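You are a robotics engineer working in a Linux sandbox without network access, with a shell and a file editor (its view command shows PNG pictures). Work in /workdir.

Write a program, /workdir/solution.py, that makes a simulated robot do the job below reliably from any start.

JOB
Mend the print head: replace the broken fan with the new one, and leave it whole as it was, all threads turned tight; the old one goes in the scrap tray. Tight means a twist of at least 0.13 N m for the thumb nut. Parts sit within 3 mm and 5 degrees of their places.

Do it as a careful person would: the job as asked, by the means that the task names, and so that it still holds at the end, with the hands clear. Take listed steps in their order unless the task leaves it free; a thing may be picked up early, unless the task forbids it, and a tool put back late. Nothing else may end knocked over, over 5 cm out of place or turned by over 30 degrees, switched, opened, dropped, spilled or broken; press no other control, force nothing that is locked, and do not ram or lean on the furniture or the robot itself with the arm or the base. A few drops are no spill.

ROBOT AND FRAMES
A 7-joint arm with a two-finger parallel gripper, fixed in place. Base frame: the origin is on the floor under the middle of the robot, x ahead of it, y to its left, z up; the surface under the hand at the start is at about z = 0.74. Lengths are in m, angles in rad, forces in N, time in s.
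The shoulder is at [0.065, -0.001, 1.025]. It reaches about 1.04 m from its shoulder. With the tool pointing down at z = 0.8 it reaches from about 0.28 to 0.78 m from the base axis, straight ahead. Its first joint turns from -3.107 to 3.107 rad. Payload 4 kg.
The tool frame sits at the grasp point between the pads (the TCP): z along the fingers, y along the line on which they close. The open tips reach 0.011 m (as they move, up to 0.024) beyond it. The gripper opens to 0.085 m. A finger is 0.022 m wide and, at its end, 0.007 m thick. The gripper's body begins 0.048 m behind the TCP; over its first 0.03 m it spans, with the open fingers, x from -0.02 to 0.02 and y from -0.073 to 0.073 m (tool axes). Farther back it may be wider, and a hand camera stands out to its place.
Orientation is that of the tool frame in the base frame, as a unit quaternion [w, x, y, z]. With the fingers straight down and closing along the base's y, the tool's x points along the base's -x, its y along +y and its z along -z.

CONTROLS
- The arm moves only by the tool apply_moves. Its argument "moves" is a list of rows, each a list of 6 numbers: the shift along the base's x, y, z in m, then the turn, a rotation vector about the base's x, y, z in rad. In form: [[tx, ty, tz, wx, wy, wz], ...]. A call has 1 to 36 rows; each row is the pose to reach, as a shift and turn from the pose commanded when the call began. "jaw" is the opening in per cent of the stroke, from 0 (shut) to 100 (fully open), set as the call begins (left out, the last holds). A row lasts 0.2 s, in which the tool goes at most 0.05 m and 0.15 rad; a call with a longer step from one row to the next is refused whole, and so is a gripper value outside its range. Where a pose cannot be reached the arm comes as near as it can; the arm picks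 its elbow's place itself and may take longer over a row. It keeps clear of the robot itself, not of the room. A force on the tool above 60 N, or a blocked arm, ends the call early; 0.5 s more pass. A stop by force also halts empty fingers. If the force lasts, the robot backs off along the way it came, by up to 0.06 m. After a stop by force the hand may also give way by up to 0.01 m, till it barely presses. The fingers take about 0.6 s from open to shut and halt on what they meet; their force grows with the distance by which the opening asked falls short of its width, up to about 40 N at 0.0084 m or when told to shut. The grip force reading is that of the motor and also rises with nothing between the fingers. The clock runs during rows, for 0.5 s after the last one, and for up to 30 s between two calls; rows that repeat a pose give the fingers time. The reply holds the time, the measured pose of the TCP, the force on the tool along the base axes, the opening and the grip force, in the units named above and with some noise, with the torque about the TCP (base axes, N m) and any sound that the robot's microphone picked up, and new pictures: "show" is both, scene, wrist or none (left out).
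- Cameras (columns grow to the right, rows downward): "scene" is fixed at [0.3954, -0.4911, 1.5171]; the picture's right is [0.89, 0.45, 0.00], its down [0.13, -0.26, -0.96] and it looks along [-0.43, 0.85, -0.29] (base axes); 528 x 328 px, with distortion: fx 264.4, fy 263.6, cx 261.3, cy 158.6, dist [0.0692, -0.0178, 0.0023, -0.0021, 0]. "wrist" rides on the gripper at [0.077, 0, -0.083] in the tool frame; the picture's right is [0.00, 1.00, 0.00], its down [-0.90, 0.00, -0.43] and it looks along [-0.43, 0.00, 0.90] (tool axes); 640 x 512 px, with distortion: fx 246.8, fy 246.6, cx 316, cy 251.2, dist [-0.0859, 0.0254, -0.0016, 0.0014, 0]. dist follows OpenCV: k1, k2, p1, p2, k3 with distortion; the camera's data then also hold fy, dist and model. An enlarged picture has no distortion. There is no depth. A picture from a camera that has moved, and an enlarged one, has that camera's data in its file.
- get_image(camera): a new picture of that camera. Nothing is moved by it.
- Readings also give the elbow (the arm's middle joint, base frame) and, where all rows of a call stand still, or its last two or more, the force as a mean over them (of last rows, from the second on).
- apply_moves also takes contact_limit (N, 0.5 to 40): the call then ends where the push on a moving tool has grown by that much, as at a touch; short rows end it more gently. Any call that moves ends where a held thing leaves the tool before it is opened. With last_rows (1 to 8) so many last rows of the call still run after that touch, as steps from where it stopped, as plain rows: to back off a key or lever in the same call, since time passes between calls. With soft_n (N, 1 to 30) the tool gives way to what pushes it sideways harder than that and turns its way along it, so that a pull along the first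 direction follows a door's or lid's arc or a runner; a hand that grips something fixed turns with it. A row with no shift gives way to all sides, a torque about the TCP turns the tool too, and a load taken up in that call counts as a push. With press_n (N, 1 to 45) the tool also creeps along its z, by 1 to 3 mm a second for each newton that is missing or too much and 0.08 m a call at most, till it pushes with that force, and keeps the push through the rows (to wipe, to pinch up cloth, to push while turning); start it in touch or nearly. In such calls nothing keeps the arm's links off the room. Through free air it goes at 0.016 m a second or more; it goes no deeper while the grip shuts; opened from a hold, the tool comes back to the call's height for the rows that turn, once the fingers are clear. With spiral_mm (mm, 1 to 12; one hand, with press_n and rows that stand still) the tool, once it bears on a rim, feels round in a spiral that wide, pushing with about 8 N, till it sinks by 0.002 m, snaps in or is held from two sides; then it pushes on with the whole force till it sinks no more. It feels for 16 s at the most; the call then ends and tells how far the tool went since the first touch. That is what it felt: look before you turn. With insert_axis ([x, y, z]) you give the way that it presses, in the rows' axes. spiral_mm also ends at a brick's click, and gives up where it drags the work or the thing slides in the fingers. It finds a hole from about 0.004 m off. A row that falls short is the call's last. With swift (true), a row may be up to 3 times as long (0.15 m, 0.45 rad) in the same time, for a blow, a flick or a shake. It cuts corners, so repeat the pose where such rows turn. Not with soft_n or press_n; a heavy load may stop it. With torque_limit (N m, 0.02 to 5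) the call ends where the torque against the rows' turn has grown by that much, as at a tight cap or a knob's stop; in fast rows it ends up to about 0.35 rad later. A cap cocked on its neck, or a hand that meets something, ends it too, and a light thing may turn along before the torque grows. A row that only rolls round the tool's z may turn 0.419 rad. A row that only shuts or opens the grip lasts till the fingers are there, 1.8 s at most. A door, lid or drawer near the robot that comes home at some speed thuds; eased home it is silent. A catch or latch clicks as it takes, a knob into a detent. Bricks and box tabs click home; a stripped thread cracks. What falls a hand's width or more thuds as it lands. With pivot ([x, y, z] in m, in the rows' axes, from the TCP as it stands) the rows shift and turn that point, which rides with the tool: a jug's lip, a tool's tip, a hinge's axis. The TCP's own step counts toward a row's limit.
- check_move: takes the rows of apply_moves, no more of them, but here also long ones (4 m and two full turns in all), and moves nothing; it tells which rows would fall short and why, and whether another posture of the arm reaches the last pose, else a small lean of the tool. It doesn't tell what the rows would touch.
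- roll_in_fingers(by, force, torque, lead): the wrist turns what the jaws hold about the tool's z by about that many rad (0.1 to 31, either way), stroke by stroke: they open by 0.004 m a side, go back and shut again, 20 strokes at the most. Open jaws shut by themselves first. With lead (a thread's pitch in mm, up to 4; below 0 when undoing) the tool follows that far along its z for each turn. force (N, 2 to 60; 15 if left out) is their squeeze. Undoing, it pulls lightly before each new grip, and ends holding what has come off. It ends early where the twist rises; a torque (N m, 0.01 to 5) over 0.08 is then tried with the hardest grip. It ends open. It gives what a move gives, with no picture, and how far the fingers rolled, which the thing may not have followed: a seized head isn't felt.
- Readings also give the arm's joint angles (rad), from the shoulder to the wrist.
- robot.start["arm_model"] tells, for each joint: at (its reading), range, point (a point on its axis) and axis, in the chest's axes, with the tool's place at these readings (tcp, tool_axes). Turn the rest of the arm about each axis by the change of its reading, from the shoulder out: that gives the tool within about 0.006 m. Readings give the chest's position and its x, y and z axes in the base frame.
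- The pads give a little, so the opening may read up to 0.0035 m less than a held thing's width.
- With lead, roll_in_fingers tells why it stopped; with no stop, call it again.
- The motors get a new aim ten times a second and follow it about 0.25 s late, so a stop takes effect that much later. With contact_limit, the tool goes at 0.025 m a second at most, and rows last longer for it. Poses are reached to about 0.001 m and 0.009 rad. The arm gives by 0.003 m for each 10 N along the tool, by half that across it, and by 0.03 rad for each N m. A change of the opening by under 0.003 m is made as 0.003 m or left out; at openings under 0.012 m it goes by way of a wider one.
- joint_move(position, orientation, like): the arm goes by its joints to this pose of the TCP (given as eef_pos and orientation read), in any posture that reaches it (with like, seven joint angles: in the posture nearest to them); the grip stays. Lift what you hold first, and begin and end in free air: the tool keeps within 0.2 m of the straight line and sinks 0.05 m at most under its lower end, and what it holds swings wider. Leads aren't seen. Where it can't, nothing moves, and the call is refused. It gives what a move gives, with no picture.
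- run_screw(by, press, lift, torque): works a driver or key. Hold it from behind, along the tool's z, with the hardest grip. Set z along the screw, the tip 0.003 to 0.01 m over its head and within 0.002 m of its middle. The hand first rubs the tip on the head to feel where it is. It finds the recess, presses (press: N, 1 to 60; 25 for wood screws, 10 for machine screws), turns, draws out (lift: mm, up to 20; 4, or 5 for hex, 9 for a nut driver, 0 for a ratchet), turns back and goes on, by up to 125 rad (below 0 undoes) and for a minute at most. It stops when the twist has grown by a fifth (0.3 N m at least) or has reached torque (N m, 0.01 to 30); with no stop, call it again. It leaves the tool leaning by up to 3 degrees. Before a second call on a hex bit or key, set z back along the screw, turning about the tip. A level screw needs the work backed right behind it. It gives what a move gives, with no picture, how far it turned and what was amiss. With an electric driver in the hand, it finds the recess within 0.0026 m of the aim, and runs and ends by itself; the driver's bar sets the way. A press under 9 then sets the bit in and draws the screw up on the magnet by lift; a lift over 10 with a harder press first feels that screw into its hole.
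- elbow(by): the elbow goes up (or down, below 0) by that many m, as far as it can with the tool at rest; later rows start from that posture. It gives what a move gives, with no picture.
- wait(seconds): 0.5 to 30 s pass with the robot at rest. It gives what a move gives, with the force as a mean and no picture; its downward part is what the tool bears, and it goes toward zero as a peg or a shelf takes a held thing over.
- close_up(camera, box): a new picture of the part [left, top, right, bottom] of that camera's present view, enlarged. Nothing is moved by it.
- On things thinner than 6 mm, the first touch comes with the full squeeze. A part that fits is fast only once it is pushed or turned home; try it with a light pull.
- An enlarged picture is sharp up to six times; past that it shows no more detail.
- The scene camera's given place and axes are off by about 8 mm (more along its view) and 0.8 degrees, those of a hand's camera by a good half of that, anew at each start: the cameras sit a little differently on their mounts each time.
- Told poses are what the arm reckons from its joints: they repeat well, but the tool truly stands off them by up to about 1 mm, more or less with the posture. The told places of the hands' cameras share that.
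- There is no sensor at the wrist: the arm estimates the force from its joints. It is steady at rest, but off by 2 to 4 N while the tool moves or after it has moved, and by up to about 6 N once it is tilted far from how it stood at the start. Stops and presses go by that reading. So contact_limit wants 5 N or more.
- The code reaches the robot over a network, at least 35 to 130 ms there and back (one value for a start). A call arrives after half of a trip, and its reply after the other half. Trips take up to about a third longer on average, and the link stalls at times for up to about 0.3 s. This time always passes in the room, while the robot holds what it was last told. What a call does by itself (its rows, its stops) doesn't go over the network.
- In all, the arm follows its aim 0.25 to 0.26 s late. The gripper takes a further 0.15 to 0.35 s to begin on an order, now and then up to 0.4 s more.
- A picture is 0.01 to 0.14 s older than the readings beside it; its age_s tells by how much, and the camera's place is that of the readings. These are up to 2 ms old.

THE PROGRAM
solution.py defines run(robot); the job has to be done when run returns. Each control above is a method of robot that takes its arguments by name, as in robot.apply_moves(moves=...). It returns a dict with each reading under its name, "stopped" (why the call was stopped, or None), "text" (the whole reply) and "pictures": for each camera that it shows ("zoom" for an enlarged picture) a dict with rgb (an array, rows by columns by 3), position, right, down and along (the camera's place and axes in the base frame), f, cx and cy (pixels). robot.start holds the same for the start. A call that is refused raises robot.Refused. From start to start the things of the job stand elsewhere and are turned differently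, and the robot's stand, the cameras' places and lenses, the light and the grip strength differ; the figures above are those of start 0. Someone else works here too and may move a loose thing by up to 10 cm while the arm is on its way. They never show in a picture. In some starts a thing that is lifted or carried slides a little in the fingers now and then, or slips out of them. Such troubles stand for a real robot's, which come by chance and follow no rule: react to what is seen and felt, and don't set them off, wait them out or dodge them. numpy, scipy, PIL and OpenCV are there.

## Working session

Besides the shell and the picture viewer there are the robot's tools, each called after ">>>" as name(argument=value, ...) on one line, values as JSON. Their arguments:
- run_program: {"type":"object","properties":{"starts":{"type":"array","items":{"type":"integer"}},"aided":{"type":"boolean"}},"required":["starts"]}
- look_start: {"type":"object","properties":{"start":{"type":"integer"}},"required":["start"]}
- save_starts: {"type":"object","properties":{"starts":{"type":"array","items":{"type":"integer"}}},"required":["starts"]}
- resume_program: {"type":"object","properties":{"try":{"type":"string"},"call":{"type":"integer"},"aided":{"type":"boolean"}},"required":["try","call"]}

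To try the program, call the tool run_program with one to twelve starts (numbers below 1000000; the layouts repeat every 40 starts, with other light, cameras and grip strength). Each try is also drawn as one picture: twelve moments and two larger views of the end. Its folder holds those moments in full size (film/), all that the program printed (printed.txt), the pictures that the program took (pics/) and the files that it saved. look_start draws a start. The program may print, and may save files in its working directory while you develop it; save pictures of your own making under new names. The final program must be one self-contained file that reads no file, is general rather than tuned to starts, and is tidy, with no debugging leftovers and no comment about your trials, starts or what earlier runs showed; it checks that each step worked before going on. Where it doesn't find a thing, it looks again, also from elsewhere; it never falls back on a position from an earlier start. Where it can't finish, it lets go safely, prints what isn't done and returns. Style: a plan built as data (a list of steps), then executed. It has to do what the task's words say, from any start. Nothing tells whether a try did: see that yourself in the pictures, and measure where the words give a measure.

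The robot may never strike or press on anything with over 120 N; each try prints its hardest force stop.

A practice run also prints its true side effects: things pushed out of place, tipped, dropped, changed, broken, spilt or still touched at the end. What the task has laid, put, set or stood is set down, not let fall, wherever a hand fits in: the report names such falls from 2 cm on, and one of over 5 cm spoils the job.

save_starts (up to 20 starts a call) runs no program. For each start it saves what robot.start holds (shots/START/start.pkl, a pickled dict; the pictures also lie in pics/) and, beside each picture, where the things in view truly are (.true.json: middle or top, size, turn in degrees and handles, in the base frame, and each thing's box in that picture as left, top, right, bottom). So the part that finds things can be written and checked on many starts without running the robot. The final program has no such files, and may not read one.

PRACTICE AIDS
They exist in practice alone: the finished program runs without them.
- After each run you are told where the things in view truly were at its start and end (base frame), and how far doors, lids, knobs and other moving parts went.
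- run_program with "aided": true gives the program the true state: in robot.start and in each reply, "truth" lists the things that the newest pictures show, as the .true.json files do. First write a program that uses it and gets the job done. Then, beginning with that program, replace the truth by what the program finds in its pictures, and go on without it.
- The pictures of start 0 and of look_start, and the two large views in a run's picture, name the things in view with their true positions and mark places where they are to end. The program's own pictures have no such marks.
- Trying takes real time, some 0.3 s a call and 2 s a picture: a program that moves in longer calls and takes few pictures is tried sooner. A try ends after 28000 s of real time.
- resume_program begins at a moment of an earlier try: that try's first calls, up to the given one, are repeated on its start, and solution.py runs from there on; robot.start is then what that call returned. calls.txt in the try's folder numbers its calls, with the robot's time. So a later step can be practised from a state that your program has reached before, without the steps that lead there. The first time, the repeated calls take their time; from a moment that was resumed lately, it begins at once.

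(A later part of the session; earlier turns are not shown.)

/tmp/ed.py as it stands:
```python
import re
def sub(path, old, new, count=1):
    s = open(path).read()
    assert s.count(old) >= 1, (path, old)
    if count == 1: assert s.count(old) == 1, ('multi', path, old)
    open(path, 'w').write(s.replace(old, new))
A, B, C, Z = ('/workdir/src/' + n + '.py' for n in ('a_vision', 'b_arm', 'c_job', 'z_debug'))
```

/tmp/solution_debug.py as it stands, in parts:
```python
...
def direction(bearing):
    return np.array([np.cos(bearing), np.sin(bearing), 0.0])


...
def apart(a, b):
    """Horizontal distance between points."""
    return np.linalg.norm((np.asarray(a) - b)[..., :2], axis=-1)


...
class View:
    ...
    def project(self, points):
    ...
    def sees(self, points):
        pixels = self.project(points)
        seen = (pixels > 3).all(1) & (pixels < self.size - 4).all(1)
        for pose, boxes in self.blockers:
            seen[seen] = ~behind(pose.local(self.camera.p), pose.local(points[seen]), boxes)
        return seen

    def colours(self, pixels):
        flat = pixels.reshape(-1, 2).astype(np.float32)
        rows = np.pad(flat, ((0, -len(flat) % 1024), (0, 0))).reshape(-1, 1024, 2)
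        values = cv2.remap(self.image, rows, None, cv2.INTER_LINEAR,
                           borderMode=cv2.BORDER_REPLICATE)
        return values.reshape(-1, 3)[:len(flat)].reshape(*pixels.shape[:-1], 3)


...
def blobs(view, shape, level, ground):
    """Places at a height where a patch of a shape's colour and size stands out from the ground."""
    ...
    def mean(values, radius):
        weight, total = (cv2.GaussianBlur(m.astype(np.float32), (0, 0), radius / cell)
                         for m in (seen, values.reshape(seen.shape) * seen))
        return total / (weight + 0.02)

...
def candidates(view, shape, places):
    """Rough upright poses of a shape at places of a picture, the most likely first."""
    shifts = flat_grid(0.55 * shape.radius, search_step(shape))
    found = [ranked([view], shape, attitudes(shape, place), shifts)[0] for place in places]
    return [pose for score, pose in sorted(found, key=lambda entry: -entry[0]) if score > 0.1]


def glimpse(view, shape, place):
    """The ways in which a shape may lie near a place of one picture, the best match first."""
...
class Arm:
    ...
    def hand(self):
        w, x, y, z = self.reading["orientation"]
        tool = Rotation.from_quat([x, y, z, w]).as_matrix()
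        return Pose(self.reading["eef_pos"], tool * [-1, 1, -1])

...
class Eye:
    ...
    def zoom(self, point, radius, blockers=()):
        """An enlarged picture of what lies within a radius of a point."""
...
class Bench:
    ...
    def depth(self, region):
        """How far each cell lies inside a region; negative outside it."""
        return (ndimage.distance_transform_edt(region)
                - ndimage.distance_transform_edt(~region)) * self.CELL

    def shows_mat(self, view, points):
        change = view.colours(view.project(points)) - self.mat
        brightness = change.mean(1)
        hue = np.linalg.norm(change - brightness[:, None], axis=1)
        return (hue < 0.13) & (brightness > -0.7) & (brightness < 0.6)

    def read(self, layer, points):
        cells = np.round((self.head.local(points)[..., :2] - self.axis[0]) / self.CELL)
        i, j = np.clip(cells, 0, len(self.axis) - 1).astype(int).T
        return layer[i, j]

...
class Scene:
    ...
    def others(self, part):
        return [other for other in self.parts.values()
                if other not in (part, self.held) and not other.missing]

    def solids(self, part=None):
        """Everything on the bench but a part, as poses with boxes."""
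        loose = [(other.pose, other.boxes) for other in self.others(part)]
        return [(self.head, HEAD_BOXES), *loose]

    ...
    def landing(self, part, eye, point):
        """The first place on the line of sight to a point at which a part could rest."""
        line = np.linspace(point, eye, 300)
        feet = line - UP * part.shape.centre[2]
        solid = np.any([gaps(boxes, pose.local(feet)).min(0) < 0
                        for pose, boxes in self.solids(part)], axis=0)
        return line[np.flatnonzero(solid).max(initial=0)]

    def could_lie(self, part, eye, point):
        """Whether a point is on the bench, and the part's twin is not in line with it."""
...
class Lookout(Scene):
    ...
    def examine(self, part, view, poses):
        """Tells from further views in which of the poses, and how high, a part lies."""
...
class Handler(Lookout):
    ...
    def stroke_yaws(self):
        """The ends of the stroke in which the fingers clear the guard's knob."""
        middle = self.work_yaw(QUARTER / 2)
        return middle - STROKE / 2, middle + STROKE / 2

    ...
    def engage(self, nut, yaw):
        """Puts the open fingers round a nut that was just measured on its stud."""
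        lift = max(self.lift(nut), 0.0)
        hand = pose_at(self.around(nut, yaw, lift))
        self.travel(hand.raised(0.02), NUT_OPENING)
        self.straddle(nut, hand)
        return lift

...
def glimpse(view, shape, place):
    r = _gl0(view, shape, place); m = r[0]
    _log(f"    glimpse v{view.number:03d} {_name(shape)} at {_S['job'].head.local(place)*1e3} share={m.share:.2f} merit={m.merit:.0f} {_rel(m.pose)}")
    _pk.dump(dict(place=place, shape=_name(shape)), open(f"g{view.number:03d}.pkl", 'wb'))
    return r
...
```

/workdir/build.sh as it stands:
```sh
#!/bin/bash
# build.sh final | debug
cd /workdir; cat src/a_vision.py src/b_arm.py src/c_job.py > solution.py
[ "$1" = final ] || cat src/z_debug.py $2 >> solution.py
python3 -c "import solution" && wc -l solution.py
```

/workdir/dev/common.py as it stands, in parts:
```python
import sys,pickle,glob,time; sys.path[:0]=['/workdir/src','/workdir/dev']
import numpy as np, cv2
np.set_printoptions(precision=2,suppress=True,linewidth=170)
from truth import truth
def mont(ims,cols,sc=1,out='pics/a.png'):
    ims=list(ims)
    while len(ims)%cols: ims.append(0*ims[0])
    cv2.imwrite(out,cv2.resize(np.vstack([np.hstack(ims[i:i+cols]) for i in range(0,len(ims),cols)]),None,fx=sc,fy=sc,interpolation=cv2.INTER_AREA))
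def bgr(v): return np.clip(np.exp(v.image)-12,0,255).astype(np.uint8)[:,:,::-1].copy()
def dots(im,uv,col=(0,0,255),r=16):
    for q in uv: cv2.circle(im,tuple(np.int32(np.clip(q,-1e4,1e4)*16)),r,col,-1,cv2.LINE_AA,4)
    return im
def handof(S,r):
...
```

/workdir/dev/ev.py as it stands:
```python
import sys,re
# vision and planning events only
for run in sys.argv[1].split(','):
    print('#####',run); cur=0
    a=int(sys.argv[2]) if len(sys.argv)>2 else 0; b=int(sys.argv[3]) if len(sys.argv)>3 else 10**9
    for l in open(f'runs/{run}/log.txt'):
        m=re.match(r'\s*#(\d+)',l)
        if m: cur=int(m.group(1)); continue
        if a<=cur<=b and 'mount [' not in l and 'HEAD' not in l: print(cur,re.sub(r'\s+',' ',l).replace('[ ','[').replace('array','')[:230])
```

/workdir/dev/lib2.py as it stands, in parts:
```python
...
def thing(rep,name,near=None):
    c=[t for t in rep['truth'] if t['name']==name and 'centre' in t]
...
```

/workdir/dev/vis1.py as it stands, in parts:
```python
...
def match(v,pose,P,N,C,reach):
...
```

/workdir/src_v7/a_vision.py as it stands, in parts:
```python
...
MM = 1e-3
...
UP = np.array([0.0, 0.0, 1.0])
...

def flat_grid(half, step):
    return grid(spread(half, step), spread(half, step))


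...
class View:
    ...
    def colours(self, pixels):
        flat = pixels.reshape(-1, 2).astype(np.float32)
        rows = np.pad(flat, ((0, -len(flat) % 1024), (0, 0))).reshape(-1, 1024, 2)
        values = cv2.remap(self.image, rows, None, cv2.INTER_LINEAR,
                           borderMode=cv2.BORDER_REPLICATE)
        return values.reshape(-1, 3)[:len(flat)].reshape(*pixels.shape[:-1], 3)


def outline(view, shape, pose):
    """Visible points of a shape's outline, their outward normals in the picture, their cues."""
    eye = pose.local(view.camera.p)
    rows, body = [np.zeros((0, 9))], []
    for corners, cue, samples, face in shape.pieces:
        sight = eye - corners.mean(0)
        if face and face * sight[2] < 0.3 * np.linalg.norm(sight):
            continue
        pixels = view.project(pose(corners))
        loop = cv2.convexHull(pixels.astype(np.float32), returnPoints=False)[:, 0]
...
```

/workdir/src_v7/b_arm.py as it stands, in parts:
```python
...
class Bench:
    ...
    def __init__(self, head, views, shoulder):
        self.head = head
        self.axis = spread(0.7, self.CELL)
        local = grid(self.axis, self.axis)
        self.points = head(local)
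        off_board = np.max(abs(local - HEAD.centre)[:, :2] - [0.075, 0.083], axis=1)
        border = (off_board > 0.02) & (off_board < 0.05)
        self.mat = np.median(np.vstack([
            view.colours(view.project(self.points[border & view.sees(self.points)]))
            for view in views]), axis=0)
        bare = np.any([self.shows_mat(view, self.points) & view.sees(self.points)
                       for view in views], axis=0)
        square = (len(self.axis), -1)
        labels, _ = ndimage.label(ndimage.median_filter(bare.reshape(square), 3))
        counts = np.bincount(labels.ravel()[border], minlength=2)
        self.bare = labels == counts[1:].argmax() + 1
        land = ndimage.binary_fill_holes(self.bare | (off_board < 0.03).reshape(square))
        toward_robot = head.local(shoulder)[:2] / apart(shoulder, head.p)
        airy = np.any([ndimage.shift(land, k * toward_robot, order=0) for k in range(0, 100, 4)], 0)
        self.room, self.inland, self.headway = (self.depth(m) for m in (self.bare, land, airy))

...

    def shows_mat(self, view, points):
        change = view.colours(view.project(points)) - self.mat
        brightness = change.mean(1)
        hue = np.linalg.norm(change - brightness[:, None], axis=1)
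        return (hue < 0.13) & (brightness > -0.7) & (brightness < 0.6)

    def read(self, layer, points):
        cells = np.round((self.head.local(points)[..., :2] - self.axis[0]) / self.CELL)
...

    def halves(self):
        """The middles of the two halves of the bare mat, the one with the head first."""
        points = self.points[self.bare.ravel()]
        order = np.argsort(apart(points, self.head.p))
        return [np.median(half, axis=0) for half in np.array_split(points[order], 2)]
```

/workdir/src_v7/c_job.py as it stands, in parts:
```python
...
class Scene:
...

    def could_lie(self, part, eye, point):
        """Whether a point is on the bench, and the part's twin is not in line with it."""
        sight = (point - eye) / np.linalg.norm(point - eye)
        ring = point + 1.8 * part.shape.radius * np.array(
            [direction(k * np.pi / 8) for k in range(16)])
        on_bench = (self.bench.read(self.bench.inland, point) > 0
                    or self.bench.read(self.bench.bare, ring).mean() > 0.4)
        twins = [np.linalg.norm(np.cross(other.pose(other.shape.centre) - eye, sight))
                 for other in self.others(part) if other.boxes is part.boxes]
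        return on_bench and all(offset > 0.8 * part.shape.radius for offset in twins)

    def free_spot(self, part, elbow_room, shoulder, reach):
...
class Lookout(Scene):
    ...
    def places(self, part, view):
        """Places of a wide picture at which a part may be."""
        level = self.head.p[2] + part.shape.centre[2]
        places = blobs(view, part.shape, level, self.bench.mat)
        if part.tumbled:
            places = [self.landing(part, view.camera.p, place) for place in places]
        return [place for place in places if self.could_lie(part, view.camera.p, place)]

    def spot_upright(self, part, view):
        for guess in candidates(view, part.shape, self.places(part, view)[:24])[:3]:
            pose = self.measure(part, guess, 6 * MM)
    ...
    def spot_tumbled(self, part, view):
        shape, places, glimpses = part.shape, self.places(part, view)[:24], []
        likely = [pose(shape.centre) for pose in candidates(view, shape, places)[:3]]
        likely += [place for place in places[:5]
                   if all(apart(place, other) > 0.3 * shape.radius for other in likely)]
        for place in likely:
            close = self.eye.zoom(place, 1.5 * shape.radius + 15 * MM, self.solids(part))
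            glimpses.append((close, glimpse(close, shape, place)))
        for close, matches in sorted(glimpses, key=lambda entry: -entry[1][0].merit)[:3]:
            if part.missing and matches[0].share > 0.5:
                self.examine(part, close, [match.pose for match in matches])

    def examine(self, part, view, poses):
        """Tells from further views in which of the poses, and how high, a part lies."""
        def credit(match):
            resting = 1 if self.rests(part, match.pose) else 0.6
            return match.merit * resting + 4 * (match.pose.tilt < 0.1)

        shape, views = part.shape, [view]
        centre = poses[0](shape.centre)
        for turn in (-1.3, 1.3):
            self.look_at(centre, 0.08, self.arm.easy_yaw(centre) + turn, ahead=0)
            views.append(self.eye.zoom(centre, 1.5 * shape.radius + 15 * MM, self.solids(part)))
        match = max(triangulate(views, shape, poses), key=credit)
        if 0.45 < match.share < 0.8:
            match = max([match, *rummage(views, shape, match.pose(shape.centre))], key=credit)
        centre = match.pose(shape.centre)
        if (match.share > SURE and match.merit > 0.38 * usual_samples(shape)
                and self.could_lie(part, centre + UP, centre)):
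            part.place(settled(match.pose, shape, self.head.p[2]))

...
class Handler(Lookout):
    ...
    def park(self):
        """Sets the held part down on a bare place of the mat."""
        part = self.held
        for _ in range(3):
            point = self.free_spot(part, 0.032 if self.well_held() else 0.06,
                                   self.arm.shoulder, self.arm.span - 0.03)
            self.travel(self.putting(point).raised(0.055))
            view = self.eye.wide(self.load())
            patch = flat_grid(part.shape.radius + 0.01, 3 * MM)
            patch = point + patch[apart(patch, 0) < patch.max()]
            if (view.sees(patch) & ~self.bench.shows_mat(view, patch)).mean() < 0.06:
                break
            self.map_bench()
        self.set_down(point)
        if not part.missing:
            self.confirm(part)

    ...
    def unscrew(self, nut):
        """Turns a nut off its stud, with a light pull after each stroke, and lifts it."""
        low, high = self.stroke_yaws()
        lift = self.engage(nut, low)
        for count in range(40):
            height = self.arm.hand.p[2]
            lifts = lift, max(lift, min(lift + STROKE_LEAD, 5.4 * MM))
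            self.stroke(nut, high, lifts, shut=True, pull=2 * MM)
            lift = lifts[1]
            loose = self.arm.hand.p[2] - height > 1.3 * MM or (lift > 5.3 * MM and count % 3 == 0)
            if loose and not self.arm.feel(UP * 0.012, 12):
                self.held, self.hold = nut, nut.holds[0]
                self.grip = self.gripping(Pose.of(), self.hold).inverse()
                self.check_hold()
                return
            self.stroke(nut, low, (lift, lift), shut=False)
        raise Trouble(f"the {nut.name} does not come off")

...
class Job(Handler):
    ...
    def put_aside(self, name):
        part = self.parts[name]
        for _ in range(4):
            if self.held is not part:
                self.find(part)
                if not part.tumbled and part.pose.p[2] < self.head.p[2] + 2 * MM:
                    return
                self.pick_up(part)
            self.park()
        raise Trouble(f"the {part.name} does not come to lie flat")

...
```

```bash
cd /workdir; cat > /tmp/e1.py <<'EOF'
exec(open('/tmp/ed.py').read())
sub(A, '''def flat_grid(half, step):''', '''def ring(point, radius):
    return point + radius * np.array([direction(k * np.pi / 8) for k in range(16)])


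def flat_grid(half, step):''')
sub(B, '''        bare = np.any([self.shows_mat(view, self.points) & view.sees(self.points)
                       for view in views], axis=0)''', '''        bare = np.any([view.shows(self.points, self.mat) for view in views], axis=0)''')
sub(B, '''    def shows_mat(self, view, points):
        change = view.colours(view.project(points)) - self.mat
        brightness = change.mean(1)
        hue = np.linalg.norm(change - brightness[:, None], axis=1)
        return (hue < 0.13) & (brightness > -0.7) & (brightness < 0.6)

''', '')
sub(A, '''        return values.reshape(-1, 3)[:len(flat)].reshape(*pixels.shape[:-1], 3)
''', '''        return values.reshape(-1, 3)[:len(flat)].reshape(*pixels.shape[:-1], 3)

    def usual_colour(self, points):
        return np.median(self.colours(self.project(points)), axis=0)

    def shows(self, points, colour):
        """Which points are in view and have a colour, in light or in shade."""
        change = self.colours(self.project(points)) - colour
        brightness = change.mean(1)
        hue = np.linalg.norm(change - brightness[:, None], axis=1)
        return self.sees(points) & (hue < 0.13) & (brightness > -0.7) & (brightness < 0.6)
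''')
sub(B, '''    def halves(self):''', '''    def carries(self, point, radius):
        """Whether a thing of a radius at a point is on the bench."""
        return (self.read(self.inland, point) > 0
                or self.read(self.bare, ring(point, 1.8 * radius)).mean() > 0.4)

    def adjoins(self, view, point, radius):
        """Whether a thing of a radius at a point is on a plain surface next to the bench."""
        border = ring(point, 1.8 * radius)
        return (self.read(self.inland, point) > -0.2
                and view.shows(border, view.usual_colour(border)).mean() > 0.8)

    def annex(self, view, point, radius):
        """Notes that the hand has headway over the plain surface round a thing."""
        distance = apart(self.points, point)
        plain = view.shows(self.points, view.usual_colour(ring(point, 1.8 * radius)))
        patch = (distance < 1.8 * radius) | (plain & (distance < 0.15))
        airy = (self.headway > 0) | patch.reshape(self.headway.shape)
        self.headway = self.depth(ndimage.binary_closing(airy, iterations=3))

    def halves(self):''')
sub(C, '''    def could_lie(self, part, eye, point):
        """Whether a point is on the bench, and the part's twin is not in line with it."""
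        sight = (point - eye) / np.linalg.norm(point - eye)
        ring = point + 1.8 * part.shape.radius * np.array(
            [direction(k * np.pi / 8) for k in range(16)])
        on_bench = (self.bench.read(self.bench.inland, point) > 0
                    or self.bench.read(self.bench.bare, ring).mean() > 0.4)
        twins = [np.linalg.norm(np.cross(other.pose(other.shape.centre) - eye, sight))
                 for other in self.others(part) if other.boxes is part.boxes]
        return on_bench and all(offset > 0.8 * part.shape.radius for offset in twins)
''', '''    def twin_in_line(self, part, eye, point):
        """Whether a part's twin is on the line of sight to a point."""
        sight = (point - eye) / np.linalg.norm(point - eye)
        twins = [np.linalg.norm(np.cross(other.pose(other.shape.centre) - eye, sight))
                 for other in self.others(part) if other.boxes is part.boxes]
        return any(offset < 0.8 * part.shape.radius for offset in twins)

    def on_bench(self, part):
        return self.bench.carries(part.pose(part.shape.centre), part.shape.radius)
''')
sub(C, '''        """Places of a wide picture at which a part may be."""
        level = self.head.p[2] + part.shape.centre[2]
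        places = blobs(view, part.shape, level, self.bench.mat)
        if part.tumbled:
            places = [self.landing(part, view.camera.p, place) for place in places]
        return [place for place in places if self.could_lie(part, view.camera.p, place)]

    def spot_upright(self, part, view):
        for guess in candidates(view, part.shape, self.places(part, view)[:24])[:3]:''', '''        """Places of a wide picture at which a part may be: on the bench, and next to it."""
        shape, eye, inside, outside = part.shape, view.camera.p, [], []
        for place in blobs(view, shape, self.head.p[2] + shape.centre[2], self.bench.mat):
            place = self.landing(part, eye, place) if part.tumbled else place
            if self.twin_in_line(part, eye, place):
                continue
            if self.bench.carries(place, shape.radius):
                inside.append(place)
            elif self.bench.adjoins(view, place, shape.radius):
                outside.append(place)
        return inside[:24], outside[:2]

    def spot_upright(self, part, view):
        for guess in candidates(view, part.shape, self.places(part, view)[0])[:3]:''')
sub(C, '''        shape, places, glimpses = part.shape, self.places(part, view)[:24], []
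        likely = [pose(shape.centre) for pose in candidates(view, shape, places)[:3]]
        likely += [place for place in places[:5]
                   if all(apart(place, other) > 0.3 * shape.radius for other in likely)]
        for place in likely:
            close = self.eye.zoom(place, 1.5 * shape.radius + 15 * MM, self.solids(part))
            glimpses.append((close, glimpse(close, shape, place)))
        for close, matches in sorted(glimpses, key=lambda entry: -entry[1][0].merit)[:3]:
            if part.missing and matches[0].share > 0.5:
                self.examine(part, close, [match.pose for match in matches])
''', '''        """Looks into the likeliest places. The hand leaves the bench only for a clear match."""
        shape, (inside, outside), glimpses = part.shape, self.places(part, view), []
        likely = [pose(shape.centre) for pose in candidates(view, shape, inside)[:3]]
        likely += [place for place in inside[:5]
                   if all(apart(place, other) > 0.3 * shape.radius for other in likely)]
        for places, needed in ((likely, 0.5), (outside, 0.8)):
            for place in places:
                close = self.eye.zoom(place, 1.5 * shape.radius + 15 * MM, self.solids(part))
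                matches = glimpse(close, shape, place)
                if matches[0].share > needed:
                    glimpses.append((close, matches))
        for close, matches in sorted(glimpses, key=lambda entry: -entry[1][0].merit)[:3]:
            if part.missing:
                self.examine(part, close, [match.pose for match in matches])
        if not part.missing and not self.on_bench(part):
            self.bench.annex(view, part.pose(shape.centre), shape.radius)
''')
sub(C, '''                and self.could_lie(part, centre + UP, centre)):''', '''                and not self.twin_in_line(part, centre + UP, centre)):''')
sub(C, '''            if (view.sees(patch) & ~self.bench.shows_mat(view, patch)).mean() < 0.06:''', '''            if (view.sees(patch) & ~view.shows(patch, self.bench.mat)).mean() < 0.06:''')
sub(C, '''                if not part.tumbled and part.pose.p[2] < self.head.p[2] + 2 * MM:
                    return''', '''                flat = not part.tumbled and part.pose.p[2] < self.head.p[2] + 2 * MM
                if flat and self.on_bench(part):
                    return''')
sub(C, '''        """Turns a nut off its stud, with a light pull after each stroke, and lifts it."""
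        low, high = self.stroke_yaws()
        lift = self.engage(nut, low)
        for count in range(40):''', '''        """Turns a nut off its stud and lifts it.

        A nut that is free would tumble off if the jaws opened, so each stroke ends
        with a light pull, and near the end of the thread with a try at lifting it.
        """
        low, high = self.stroke_yaws()
        lift = self.engage(nut, low)
        for _ in range(40):''')
sub(C, '''            loose = self.arm.hand.p[2] - height > 1.3 * MM or (lift > 5.3 * MM and count % 3 == 0)''', '''            loose = lift > 3.8 * MM or self.arm.hand.p[2] - height > 1.3 * MM''')
EOF
python3 /tmp/e1.py; ./build.sh debug; awk 'length>100' src/[abc]_*.py; ls runs/047_start68/pics | wc -l; grep -c wide runs/047_start68/log.txt; cat dev/load.py; cat dev/t15.py | head -50
```

```text
1840 solution.py
340
16
from common import *
import importlib.util
src=''.join(open(f'/workdir/src/{n}.py').read() for n in ('a_vision','b_arm','c_job'))
exec(compile(src,'sol','exec'),globals())
def load(run,n):
    d=pickle.load(open(f'/workdir/runs/{run}/v{n:03d}.pkl','rb'))
    v=View(d['picture'],d['mount'],[(Pose(p,R),b) for p,R,b in d['blockers']]); v.d=d
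    v.head=Pose(*d['head']) if d['head'] else None
    return v
def rel(v,p):
    q=v.head.inverse()*p; return f"{q.p*1e3} yaw={np.degrees(q.yaw):.1f} tilt={np.degrees(q.tilt):.1f}"
def draw(v,shape,pose,col=(0,0,255),im=None):
    im=bgr(v) if im is None else im
    pts,_,_=outline(v,shape,pose); return dots(im,v.project(pose(pts)),col,24)
from load import *
items=pickle.load(open('dev/wides.pkl','rb'))
names={'thumb nut':NUT,'fan guard':GUARD,'new fan':NEW_FAN,'broken fan':OLD_FAN,'scrap tray':TRAY}
stat={}
benches={}
for run,n in items:
    v=load(run,n)
    if not v.head:
        tr=[t for t in v.d['truth'] if t['name']=='broken fan']
        pl=blobs(v,HEAD,BENCH_HEIGHT+.018,np.median(v.image,axis=(0,1)))
        c=candidates(v,HEAD,pl[:6])
        print(run,n,'head',[round(apart(p.p,tr[0]['centre'])*1e3) for p in c[:2]] if tr else None); continue
    if run not in benches:
        w=[k for r,k in items if r==run and k>=n][:3]; vs=[load(run,k) for k in w[1:3]]
        if len(vs)<2: continue
        benches[run]=Bench(vs[0].head,vs,np.array([.065,0,1.025]))
    if n%2 and run in('022_start1','022_start3','022_start5','022_start7') and n>70: continue
    sc=Scene(); sc.head=v.head; sc.bench=benches[run]
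    for k,(p,R,miss) in v.d['parts'].items(): sc.parts[k].pose=Pose(p,R); sc.parts[k].missing=miss
    if v.d['held'] or not v.d['parts']: continue
    for key,part in sc.parts.items():
        if not part.missing: continue
        nm='thumb nut' if 'nut' in key else 'fan guard' if key=='guard' else key
        tr=[t for t in v.d['truth'] if t['name']==nm and ('centre' in t or 'top' in t)]
        if nm=='thumb nut':
            o=[q for q in sc.others(part) if q.shape is NUT]
            tr=[t for t in tr if all(apart(t['centre'],q.pose.p)>.01 for q in o)]
        if not tr: continue
        c=np.array(tr[0].get('centre') or tr[0]['top'])
        if not v.sees(c[None])[0]: continue
        part.tumbled=part.pose is not None
        sc.__class__=Lookout
        pl=sc.places(part,v)
        s=(c-v.camera.p); s/=np.linalg.norm(s)
        e=[np.linalg.norm(np.cross(p-c,s))*1e3 for p in pl]
        lim=(0.3*part.shape.radius+4*MM)*1e3+3
        rank=next((k for k,x in enumerate(e) if x<lim),None)
        cd=candidates(v,part.shape,pl[:20])
        e2=[np.linalg.norm(np.cross(p(part.shape.centre)-c,s))*1e3 for p in cd]
        r2=next((k for k,x in enumerate(e2) if x<lim),None)
        print(run,n,key,'tilt',tr[0].get('tilt'),'of',len(pl),'rank',rank,'err',round(min(e+[999])),'| contrast rank',r2,round(min(e2+[999])))
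```

```bash
cd /workdir; cat > dev/resumed.py <<'EOF'

_run1 = run
def run(robot):
    r = robot.apply_moves(moves=[[0]*6], show="wrist")
    start = dict(robot.start); start.update(r)
    robot.start = start
    _run1(robot)
EOF
./build.sh debug dev/resumed.py
```

```text
1847 solution.py
```

>>> resume_program(try="047_start68", call=163)

```text
start 68: the program ran to its end; ended at 1141 s after 488 calls; force stops 0; side effects: none; picture: runs/052_start68/film.png
truly, at the start (base frame, m): new fan middle [0.108, 0.536, 0.747], turned -159.0 degrees; fan guard middle [0.445, 0.318, 0.807], turned -45.0 degrees; thumb nut middle [0.417, 0.318, 0.809], turned -45.0 degrees; thumb nut middle [0.474, 0.318, 0.809], turned -45.0 degrees; broken fan middle [0.445, 0.318, 0.791], turned -45.0 degrees; scrap tray top [0.275, 0.517, 0.744], turned 19.0 degrees; scrap tray middle [0.275, 0.517, 0.754], turned 19.0 degrees
truly, at the end (base frame, m): new fan middle [0.445, 0.318, 0.791], turned -136.0 degrees; fan guard middle [0.446, 0.318, 0.807], turned -45.0 degrees; thumb nut middle [0.417, 0.318, 0.809], turned -29.0 degrees; thumb nut middle [0.474, 0.318, 0.809], turned -120.0 degrees; broken fan middle [0.275, 0.518, 0.751], turned -10.0 degrees; scrap tray top [0.275, 0.517, 0.744], turned 19.0 degrees; scrap tray middle [0.275, 0.517, 0.754], turned 19.0 degrees; print head leaflet middle [0.534, 0.622, 0.873], turned -51.0 degrees
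[487] The print head is mended.
```

```bash
cd /workdir; python3 dev/ev.py 052_start68 0 130 | cut -c1-190 | head -60
```

```text
##### 052_start68
0 == bring the arm into its working posture (t=0, call 0) 
1 == find the print head (t=402, call 1) 
6 == measure the print head (t=409, call 6) 
18 == find the scrap tray and the new fan (t=425, call 18) 
21  fit v011 TRAY share=0.87 [-262.7 20.4 -0.4] yaw=64.5 tilt=0.1 
21  fit v011 TRAY share=0.87 [-262.7 20.4 -0.4] yaw=64.5 tilt=0.1 
22  fit v012 NEW_FAN share=1.00 [-393.7 -84.6 -0.1] yaw=66.6 tilt=0.1 
22  fit v012 NEW_FAN share=1.00 [-393.7 -84.6 -0.1] yaw=66.6 tilt=0.1 
24 == take off the front thumb nut (t=434, call 24) 
26  fit v014 NUT share=0.13 [-20. -20. 56.7] yaw=-0.2 tilt=0.1 
29  glimpse v016 NUT at [-122.8 0.2 7.4] share=1.00 merit=37 [-121.2 -0.7 3.4] yaw=42.7 tilt=0.8 
30  glimpse v017 NUT at [-31.4 -23.6 31.1] share=0.47 merit=5 [-36.2 -28. 29.5] yaw=42.6 tilt=75.0 
31  glimpse v018 NUT at [-388. -98.3 21.7] share=0.54 merit=7 [-384.2 -94. 17.7] yaw=50.0 tilt=44.7 
32  glimpse v019 NUT at [-401.5 -91.5 21.7] share=0.65 merit=11 [-394.6 -90.4 17.3] yaw=54.0 tilt=49.3 
33  glimpse v020 NUT at [-363.7 -76. 7.3] share=0.44 merit=2 [-369.7 -74.7 13.5] yaw=-134.5 tilt=136.9 
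34  glimpse v021 NUT at [-375. -102.1 8.4] share=0.67 merit=8 [-385.9 -108.1 15. ] yaw=-12.9 tilt=136.7 
35  glimpse v022 NUT at [170.8 23.1 7.6] share=1.00 merit=37 [173.5 23. 0.5] yaw=45.0 tilt=0.6 
36  glimpse v023 NUT at [-97.4 -182. 7.5] share=0.42 merit=1 [-103.1 -178.8 8.6] yaw=41.1 tilt=103.1 
41  examine [16, 24, 25] NUT share=0.76 merit=67 [-121.6 -0.1 0.2] yaw=38.9 tilt=0.6 centre=[-121.6 -0.1 7.7] | truth [] 
41  grasp front nut w=19 yaw-easy=-0.78 pitch=-0.00 roll=0.00 part tilt=0.00 
43  fit v026 NUT share=1.00 [-121.4 -0.5 0.1] yaw=41.0 tilt=0.1 
43  fit v026 NUT share=1.00 [-121.4 -0.5 0.1] yaw=42.5 tilt=0.1 
52  putting front nut at [-120. 48. -0.] yaw-easy=0.76 pitch=-0.00 part tilt=0.00 
55  fit v028 NUT share=1.00 [-121. 48.5 54.6] yaw=126.6 tilt=0.3 in hand [-0.9 -0.8 -26.4] tilt=0.4 (was [-0.3 -0.3 -25.8]) 
55  fit v028 NUT share=1.00 [-121. 48.5 54.6] yaw=126.6 tilt=0.3 in hand [-0.9 -0.8 -26.4] tilt=0.4 (was [-0.3 -0.3 -25.8]) 
55  fit v028 NUT share=0.77 [-123.6 50.7 58.6] yaw=126.6 tilt=1.8 in hand [-4.3 -0.7 -22.5] tilt=1.7 (was [-0.3 -0.3 -25.8]) 
55  putting front nut at [-120. 48. -0.] yaw-easy=0.76 pitch=0.01 part tilt=0.00 
61  fit v029 NUT share=0.98 [-121.1 48.7 0.1] yaw=126.5 tilt=0.1 
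61  fit v029 NUT share=0.98 [-121.1 48.7 0.1] yaw=126.4 tilt=0.1 
61 == take off the rear thumb nut (t=494, call 61) 
63  fit v030 NUT share=0.32 [20. 20. 66.2] yaw=-0.2 tilt=0.1 
66  glimpse v032 NUT at [-254.6 -47.8 20.7] share=0.65 merit=8 [-248.4 -44.2 18.8] yaw=51.3 tilt=58.2 
67  glimpse v033 NUT at [-383.5 -95.3 21.7] share=0.54 merit=9 [-379.3 -95.3 15. ] yaw=45.3 tilt=22.3 
68  glimpse v034 NUT at [-12. -10.3 69.9] share=0.23 merit=2 [-23.2 -13.7 73. ] yaw=39.2 tilt=63.9 
69  glimpse v035 NUT at [-362.1 -74. 9.4] share=0.47 merit=4 [-366.7 -75.7 1.6] yaw=46.6 tilt=7.1 
70  glimpse v036 NUT at [-400.5 -92. 21.7] share=0.53 merit=5 [-384.6 -87.9 15.8] yaw=46.7 tilt=48.2 
71  glimpse v037 NUT at [-387.1 -98.8 21.7] share=0.56 merit=9 [-387.8 -91.7 24.1] yaw=-27.7 tilt=110.3 
72  glimpse v038 NUT at [-375.5 -103.1 7.3] share=0.63 merit=7 [-375.1 -108.6 3.1] yaw=39.3 tilt=43.1 
73  glimpse v039 NUT at [-393.2 -58.4 8.3] share=0.62 merit=7 [-404. -57.1 4.7] yaw=43.7 tilt=56.9 
74  glimpse v040 NUT at [171.6 22.5 7.6] share=1.00 merit=37 [173.1 23. 1.2] yaw=44.8 tilt=0.6 
79  examine [40, 41, 42] NUT share=0.69 merit=55 [174.4 21.3 0.2] yaw=47.0 tilt=1.2 centre=[174.4 21.5 7.7] | truth [] 
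79  grasp rear nut w=19 yaw-easy=0.43 pitch=-0.00 roll=0.00 part tilt=0.00 
81  fit v043 NUT share=1.00 [175. 21.7 0.2] yaw=45.6 tilt=0.1 
81  fit v043 NUT share=1.00 [175. 21.6 0.2] yaw=45.6 tilt=0.1 
87  putting rear nut at [-120. -48. 0.] yaw-easy=0.73 pitch=0.00 part tilt=0.00 
90  fit v045 NUT share=0.98 [-119.8 -49.1 55.8] yaw=96.8 tilt=0.6 in hand [0.8 -0.3 -24.5] tilt=0.6 (was [0.2 -0.4 -25.4]) 
90  fit v045 NUT share=0.98 [-119.8 -49.1 55.8] yaw=96.8 tilt=0.6 in hand [0.8 -0.3 -24.5] tilt=0.6 (was [0.2 -0.4 -25.4]) 
90  fit v045 NUT share=0.73 [-122.3 -46.8 59.8] yaw=96.3 tilt=1.3 in hand [-2.6 -0. -20.5] tilt=1.3 (was [0.2 -0.4 -25.4]) 
90  putting rear nut at [-120. -48. 0.] yaw-easy=0.73 pitch=0.01 part tilt=0.01 
96  fit v046 NUT share=1.00 [-121.7 -47.1 0.1] yaw=94.5 tilt=0.1 
96  fit v046 NUT share=1.00 [-121.7 -47.1 0.1] yaw=95.5 tilt=0.1 
96 == take off the fan guard (t=547, call 96) 
98  fit v047 GUARD share=0.96 [-0.1 -0.9 58.2] yaw=-0.2 tilt=1.1 
104  putting guard at [-156. 112. -0.] yaw-easy=-1.27 pitch=-0.00 part tilt=0.00 
107  fit v049 GUARD share=0.80 [-156.4 112.3 53.6] yaw=-17.6 tilt=2.5 in hand [0.5 0.6 -30.7] tilt=2.4 (was [0.3 0.5 -29.8]) 
107  fit v049 GUARD share=0.72 [-157.4 111.8 51.4] yaw=-17.5 tilt=4.5 in hand [1.7 0.6 -32.8] tilt=4.4 (was [0.3 0.5 -29.8]) 
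107  fit v049 GUARD share=0.72 [-157.4 111.8 51.4] yaw=-17.5 tilt=4.5 in hand [1.7 0.6 -32.8] tilt=4.4 (was [0.3 0.5 -29.8]) 
107  putting guard at [-156. 112. -0.] yaw-easy=-1.27 pitch=0.04 part tilt=0.00 
113  fit v050 GUARD share=0.89 [-155.6 113.6 0.3] yaw=-17.3 tilt=0.1 
```

```bash
cd /workdir; ./build.sh debug
```

```text
1840 solution.py
```

>>> run_program(starts=[68,72,73,74,75,76,77,78,79,80,81,82])

```text
start 68: the program ran to its end; ended at 1031 s after 595 calls; force stops 0; side effects: none; picture: runs/053_start68/film.png
truly, at the start (base frame, m): new fan middle [0.108, 0.536, 0.747], turned -159.0 degrees; fan guard middle [0.445, 0.318, 0.807], turned -45.0 degrees; thumb nut middle [0.417, 0.318, 0.809], turned -45.0 degrees; thumb nut middle [0.474, 0.318, 0.809], turned -45.0 degrees; broken fan middle [0.445, 0.318, 0.791], turned -45.0 degrees; scrap tray top [0.275, 0.517, 0.744], turned 19.0 degrees; scrap tray middle [0.275, 0.517, 0.754], turned 19.0 degrees
truly, at the end (base frame, m): new fan middle [0.445, 0.319, 0.791], turned -135.0 degrees; fan guard middle [0.446, 0.318, 0.807], turned -45.0 degrees; thumb nut middle [0.417, 0.318, 0.809], turned -25.0 degrees; thumb nut middle [0.474, 0.318, 0.809], turned -37.0 degrees; broken fan middle [0.303, 0.523, 0.751], turned 1.0 degrees; scrap tray top [0.303, 0.523, 0.744], turned 32.0 degrees; scrap tray middle [0.303, 0.523, 0.754], turned 32.0 degrees; print head leaflet middle [0.534, 0.622, 0.873], turned -51.0 degrees
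[272] screw on the front thumb nut: the front nut does not catch the thread
[584] check that the broken fan is in the tray: the broken fan is not seen in the scrap tray
[595] The print head is mended.

start 72: the program ran to its end; ended at 1004 s after 532 calls; force stops 0; side effects: none; picture: runs/053_start72/film.png
truly, at the start (base frame, m): new fan middle [0.24, 0.731, 0.747], turned 135.0 degrees; fan guard middle [0.552, 0.424, 0.807], turned -45.0 degrees; thumb nut middle [0.523, 0.424, 0.809], turned -45.0 degrees; thumb nut middle [0.58, 0.424, 0.809], turned -45.0 degrees; broken fan middle [0.552, 0.424, 0.791], turned -45.0 degrees; scrap tray top [0.368, 0.645, 0.744], turned -22.0 degrees; scrap tray middle [0.368, 0.645, 0.754], turned -22.0 degrees
truly, at the end (base frame, m): new fan middle [0.552, 0.425, 0.791], turned 135.0 degrees; fan guard middle [0.552, 0.424, 0.807], turned -46.0 degrees; thumb nut middle [0.523, 0.424, 0.809], turned 73.0 degrees; thumb nut middle [0.58, 0.424, 0.809], turned -100.0 degrees; broken fan middle [0.369, 0.645, 0.751], turned -165.0 degrees; scrap tray top [0.368, 0.645, 0.744], turned -22.0 degrees; print head leaflet middle [0.651, 0.677, 0.873], turned -48.0 degrees; scrap tray middle [0.368, 0.645, 0.754], turned -22.0 degrees
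[532] The print head is mended.

start 73: the program ran to its end; ended at 975 s after 529 calls; force stops 0; side effects: none; picture: runs/053_start73/film.png
truly, at the start (base frame, m): new fan middle [0.363, 0.53, 0.747], turned -114.0 degrees; fan guard middle [0.445, 0.389, 0.807], turned -45.0 degrees; thumb nut middle [0.417, 0.389, 0.809], turned -45.0 degrees; thumb nut middle [0.474, 0.389, 0.809], turned -45.0 degrees; broken fan middle [0.445, 0.389, 0.791], turned -45.0 degrees; scrap tray top [0.205, 0.757, 0.744], turned -45.0 degrees; scrap tray middle [0.205, 0.757, 0.754], turned -45.0 degrees
truly, at the end (base frame, m): new fan middle [0.445, 0.389, 0.791], turned -135.0 degrees; fan guard middle [0.446, 0.388, 0.807], turned -45.0 degrees; thumb nut middle [0.417, 0.389, 0.809], turned -28.0 degrees; thumb nut middle [0.474, 0.389, 0.809], turned -41.0 degrees; broken fan middle [0.205, 0.757, 0.751], turned -166.0 degrees; scrap tray top [0.205, 0.757, 0.744], turned -45.0 degrees
[529] The print head is mended.

start 74: the program ran to its end; ended at 990 s after 538 calls; force stops 0; side effects: none; picture: runs/053_start74/film.png
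truly, at the start (base frame, m): new fan middle [0.313, 0.56, 0.747], turned 139.0 degrees; fan guard middle [0.516, 0.389, 0.807], turned -45.0 degrees; thumb nut middle [0.488, 0.389, 0.809], turned -45.0 degrees; thumb nut middle [0.544, 0.389, 0.809], turned -45.0 degrees; broken fan middle [0.516, 0.389, 0.791], turned -45.0 degrees; scrap tray top [0.194, 0.673, 0.744], turned 169.0 degrees
truly, at the end (base frame, m): new fan middle [0.517, 0.389, 0.791], turned 135.0 degrees; fan guard middle [0.517, 0.389, 0.807], turned -45.0 degrees; thumb nut middle [0.488, 0.389, 0.809], turned 3.0 degrees; thumb nut middle [0.544, 0.389, 0.809], turned 150.0 degrees; broken fan middle [0.195, 0.673, 0.751], turned -45.0 degrees; scrap tray top [0.194, 0.673, 0.744], turned 169.0 degrees
[538] The print head is mended.

start 75: the program ran to its end; ended at 974 s after 550 calls; force stops 0; side effects: none; picture: runs/053_start75/film.png
truly, at the start (base frame, m): new fan middle [0.316, 0.616, 0.747], turned -135.0 degrees; fan guard middle [0.587, 0.318, 0.807], turned -45.0 degrees; thumb nut middle [0.558, 0.318, 0.809], turned -45.0 degrees; thumb nut middle [0.615, 0.318, 0.809], turned -45.0 degrees; broken fan middle [0.587, 0.318, 0.791], turned -45.0 degrees; scrap tray top [0.44, 0.402, 0.744], turned 105.0 degrees
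truly, at the end (base frame, m): new fan middle [0.587, 0.319, 0.791], turned -135.0 degrees; fan guard middle [0.587, 0.318, 0.807], turned -45.0 degrees; thumb nut middle [0.558, 0.318, 0.809], turned -37.0 degrees; thumb nut middle [0.615, 0.318, 0.809], turned -115.0 degrees; broken fan middle [0.439, 0.403, 0.751], turned -45.0 degrees; scrap tray top [0.44, 0.402, 0.744], turned 105.0 degrees; scrap tray middle [0.44, 0.402, 0.754], turned 105.0 degrees; print head leaflet middle [0.61, 0.674, 0.873], turned -58.0 degrees
[345] screw on the rear thumb nut: the rear nut did not come up in the fingers
[550] The print head is mended.

start 76: the program ran to its end; ended at 1019 s after 579 calls; force stops 0; side effects: none; picture: runs/053_start76/film.png
truly, at the start (base frame, m): new fan middle [0.484, 0.482, 0.747], turned -174.0 degrees; fan guard middle [0.658, 0.318, 0.807], turned -45.0 degrees; thumb nut middle [0.629, 0.318, 0.809], turned -45.0 degrees; thumb nut middle [0.686, 0.318, 0.809], turned -45.0 degrees; broken fan middle [0.658, 0.318, 0.791], turned -45.0 degrees; scrap tray top [0.315, 0.558, 0.744], turned -59.0 degrees; scrap tray middle [0.315, 0.558, 0.754], turned -59.0 degrees
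truly, at the end (base frame, m): new fan middle [0.658, 0.318, 0.791], turned 135.0 degrees; fan guard middle [0.658, 0.318, 0.807], turned -45.0 degrees; thumb nut middle [0.629, 0.318, 0.809], turned -28.0 degrees; thumb nut middle [0.686, 0.318, 0.809], turned -124.0 degrees; broken fan middle [0.315, 0.56, 0.751], turned -28.0 degrees; scrap tray top [0.315, 0.558, 0.744], turned -59.0 degrees; print head leaflet middle [0.632, 0.651, 0.873], turned -49.0 degrees; scrap tray middle [0.315, 0.558, 0.754], turned -59.0 degrees
[579] The print head is mended.

start 77: the program ran to its end; ended at 965 s after 520 calls; force stops 0; side effects: none; picture: runs/053_start77/film.png
truly, at the start (base frame, m): new fan middle [0.299, 0.625, 0.747], turned 55.0 degrees; fan guard middle [0.551, 0.424, 0.807], turned -45.0 degrees; thumb nut middle [0.523, 0.424, 0.809], turned -45.0 degrees; thumb nut middle [0.58, 0.424, 0.809], turned -45.0 degrees; broken fan middle [0.551, 0.424, 0.791], turned -45.0 degrees; scrap tray top [0.213, 0.721, 0.744], turned -11.0 degrees
truly, at the end (base frame, m): new fan middle [0.552, 0.425, 0.791], turned 135.0 degrees; fan guard middle [0.552, 0.424, 0.807], turned -46.0 degrees; thumb nut middle [0.523, 0.424, 0.809], turned 53.0 degrees; thumb nut middle [0.58, 0.424, 0.809], turned 60.0 degrees; broken fan middle [0.214, 0.721, 0.751], turned -45.0 degrees; scrap tray top [0.213, 0.721, 0.744], turned -11.0 degrees
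[520] The print head is mended.

start 78: the program ran to its end; ended at 968 s after 528 calls; force stops 0; side effects: none; picture: runs/053_start78/film.png
truly, at the start (base frame, m): new fan middle [0.465, 0.563, 0.747], turned 151.0 degrees; fan guard middle [0.587, 0.389, 0.807], turned -45.0 degrees; thumb nut middle [0.558, 0.389, 0.809], turned -45.0 degrees; thumb nut middle [0.615, 0.389, 0.809], turned -45.0 degrees; broken fan middle [0.587, 0.389, 0.791], turned -45.0 degrees; scrap tray top [0.309, 0.676, 0.744], turned -35.0 degrees
truly, at the end (base frame, m): new fan middle [0.587, 0.39, 0.791], turned 135.0 degrees; fan guard middle [0.587, 0.389, 0.807], turned -46.0 degrees; thumb nut middle [0.558, 0.389, 0.809], turned 61.0 degrees; thumb nut middle [0.615, 0.389, 0.809], turned 106.0 degrees; broken fan middle [0.308, 0.676, 0.751], turned -62.0 degrees; scrap tray top [0.309, 0.676, 0.744], turned -35.0 degrees; print head leaflet middle [0.704, 0.677, 0.873], turned -54.0 degrees
[528] The print head is mended.

start 79: the program ran to its end; ended at 1034 s after 580 calls; force stops 0; side effects: none; picture: runs/053_start79/film.png
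truly, at the start (base frame, m): new fan middle [0.304, 0.533, 0.747], turned 175.0 degrees; fan guard middle [0.445, 0.389, 0.807], turned -45.0 degrees; thumb nut middle [0.417, 0.389, 0.809], turned -45.0 degrees; thumb nut middle [0.474, 0.389, 0.809], turned -45.0 degrees; broken fan middle [0.445, 0.389, 0.791], turned -45.0 degrees; scrap tray top [0.142, 0.65, 0.744], turned -2.0 degrees; scrap tray middle [0.142, 0.65, 0.754], turned -2.0 degrees
truly, at the end (base frame, m): new fan middle [0.446, 0.389, 0.791], turned 135.0 degrees; fan guard middle [0.446, 0.389, 0.807], turned -45.0 degrees; thumb nut middle [0.417, 0.389, 0.809], turned -144.0 degrees; thumb nut middle [0.474, 0.389, 0.809], turned 170.0 degrees; broken fan middle [0.142, 0.652, 0.751], turned -149.0 degrees; scrap tray top [0.142, 0.65, 0.744], turned -2.0 degrees
[580] The print head is mended.

start 80: the program ran to its end; ended at 951 s after 531 calls; force stops 0; side effects: none; picture: runs/053_start80/film.png
truly, at the start (base frame, m): new fan middle [0.258, 0.414, 0.747], turned -24.0 degrees; fan guard middle [0.41, 0.354, 0.807], turned -45.0 degrees; thumb nut middle [0.382, 0.354, 0.809], turned -45.0 degrees; thumb nut middle [0.438, 0.354, 0.809], turned -45.0 degrees; broken fan middle [0.41, 0.354, 0.791], turned -45.0 degrees; scrap tray top [0.195, 0.61, 0.744], turned -85.0 degrees; scrap tray middle [0.195, 0.61, 0.754], turned -85.0 degrees
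truly, at the end (base frame, m): new fan middle [0.41, 0.354, 0.791], turned -45.0 degrees; fan guard middle [0.411, 0.354, 0.807], turned -45.0 degrees; thumb nut middle [0.382, 0.354, 0.809], turned -17.0 degrees; thumb nut middle [0.438, 0.354, 0.809], turned 1.0 degrees; broken fan middle [0.195, 0.61, 0.751], turned -113.0 degrees; scrap tray top [0.195, 0.61, 0.744], turned -85.0 degrees; print head leaflet middle [0.527, 0.615, 0.873], turned -33.0 degrees; scrap tray middle [0.195, 0.61, 0.754], turned -85.0 degrees
[102] take off the front thumb nut: stopped in row 13: the held thing left the tool; the commanded pose is now the measured one
[531] The print head is mended.

start 81: the program ran to its end; ended at 999 s after 515 calls; force stops 0; side effects: none; picture: runs/053_start81/film.png
truly, at the start (base frame, m): new fan middle [0.287, 0.683, 0.747], turned 49.0 degrees; fan guard middle [0.587, 0.389, 0.807], turned -45.0 degrees; thumb nut middle [0.558, 0.389, 0.809], turned -45.0 degrees; thumb nut middle [0.615, 0.389, 0.809], turned -45.0 degrees; broken fan middle [0.587, 0.389, 0.791], turned -45.0 degrees; scrap tray top [0.397, 0.603, 0.744], turned 46.0 degrees; scrap tray middle [0.397, 0.603, 0.754], turned 46.0 degrees
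truly, at the end (base frame, m): new fan middle [0.586, 0.39, 0.791], turned 45.0 degrees; fan guard middle [0.587, 0.39, 0.807], turned -45.0 degrees; thumb nut middle [0.558, 0.389, 0.809], turned -42.0 degrees; thumb nut middle [0.615, 0.389, 0.809], turned 141.0 degrees; broken fan middle [0.398, 0.605, 0.751], turned 6.0 degrees; scrap tray top [0.397, 0.603, 0.744], turned 46.0 degrees; scrap tray middle [0.397, 0.603, 0.754], turned 46.0 degrees; print head leaflet middle [0.592, 0.75, 0.873], turned -32.0 degrees
[515] The print head is mended.

start 82: the program ran to its end; ended at 1021 s after 566 calls; force stops 0; side effects: none; picture: runs/053_start82/film.png
truly, at the start (base frame, m): new fan middle [0.068, 0.623, 0.747], turned 37.0 degrees; fan guard middle [0.445, 0.389, 0.807], turned -45.0 degrees; thumb nut middle [0.417, 0.389, 0.809], turned -45.0 degrees; thumb nut middle [0.474, 0.389, 0.809], turned -45.0 degrees; broken fan middle [0.445, 0.389, 0.791], turned -45.0 degrees; scrap tray top [0.27, 0.571, 0.744], turned 58.0 degrees; scrap tray middle [0.27, 0.571, 0.754], turned 58.0 degrees
truly, at the end (base frame, m): new fan middle [0.445, 0.389, 0.791], turned 45.0 degrees; fan guard middle [0.445, 0.389, 0.807], turned -46.0 degrees; thumb nut middle [0.417, 0.389, 0.809], turned -40.0 degrees; thumb nut middle [0.474, 0.389, 0.809], turned -34.0 degrees; broken fan middle [0.27, 0.571, 0.751], turned 24.0 degrees; scrap tray top [0.27, 0.571, 0.744], turned 58.0 degrees; scrap tray middle [0.27, 0.571, 0.754], turned 58.0 degrees; print head leaflet middle [0.46, 0.758, 0.873], turned -41.0 degrees
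[566] The print head is mended.
```

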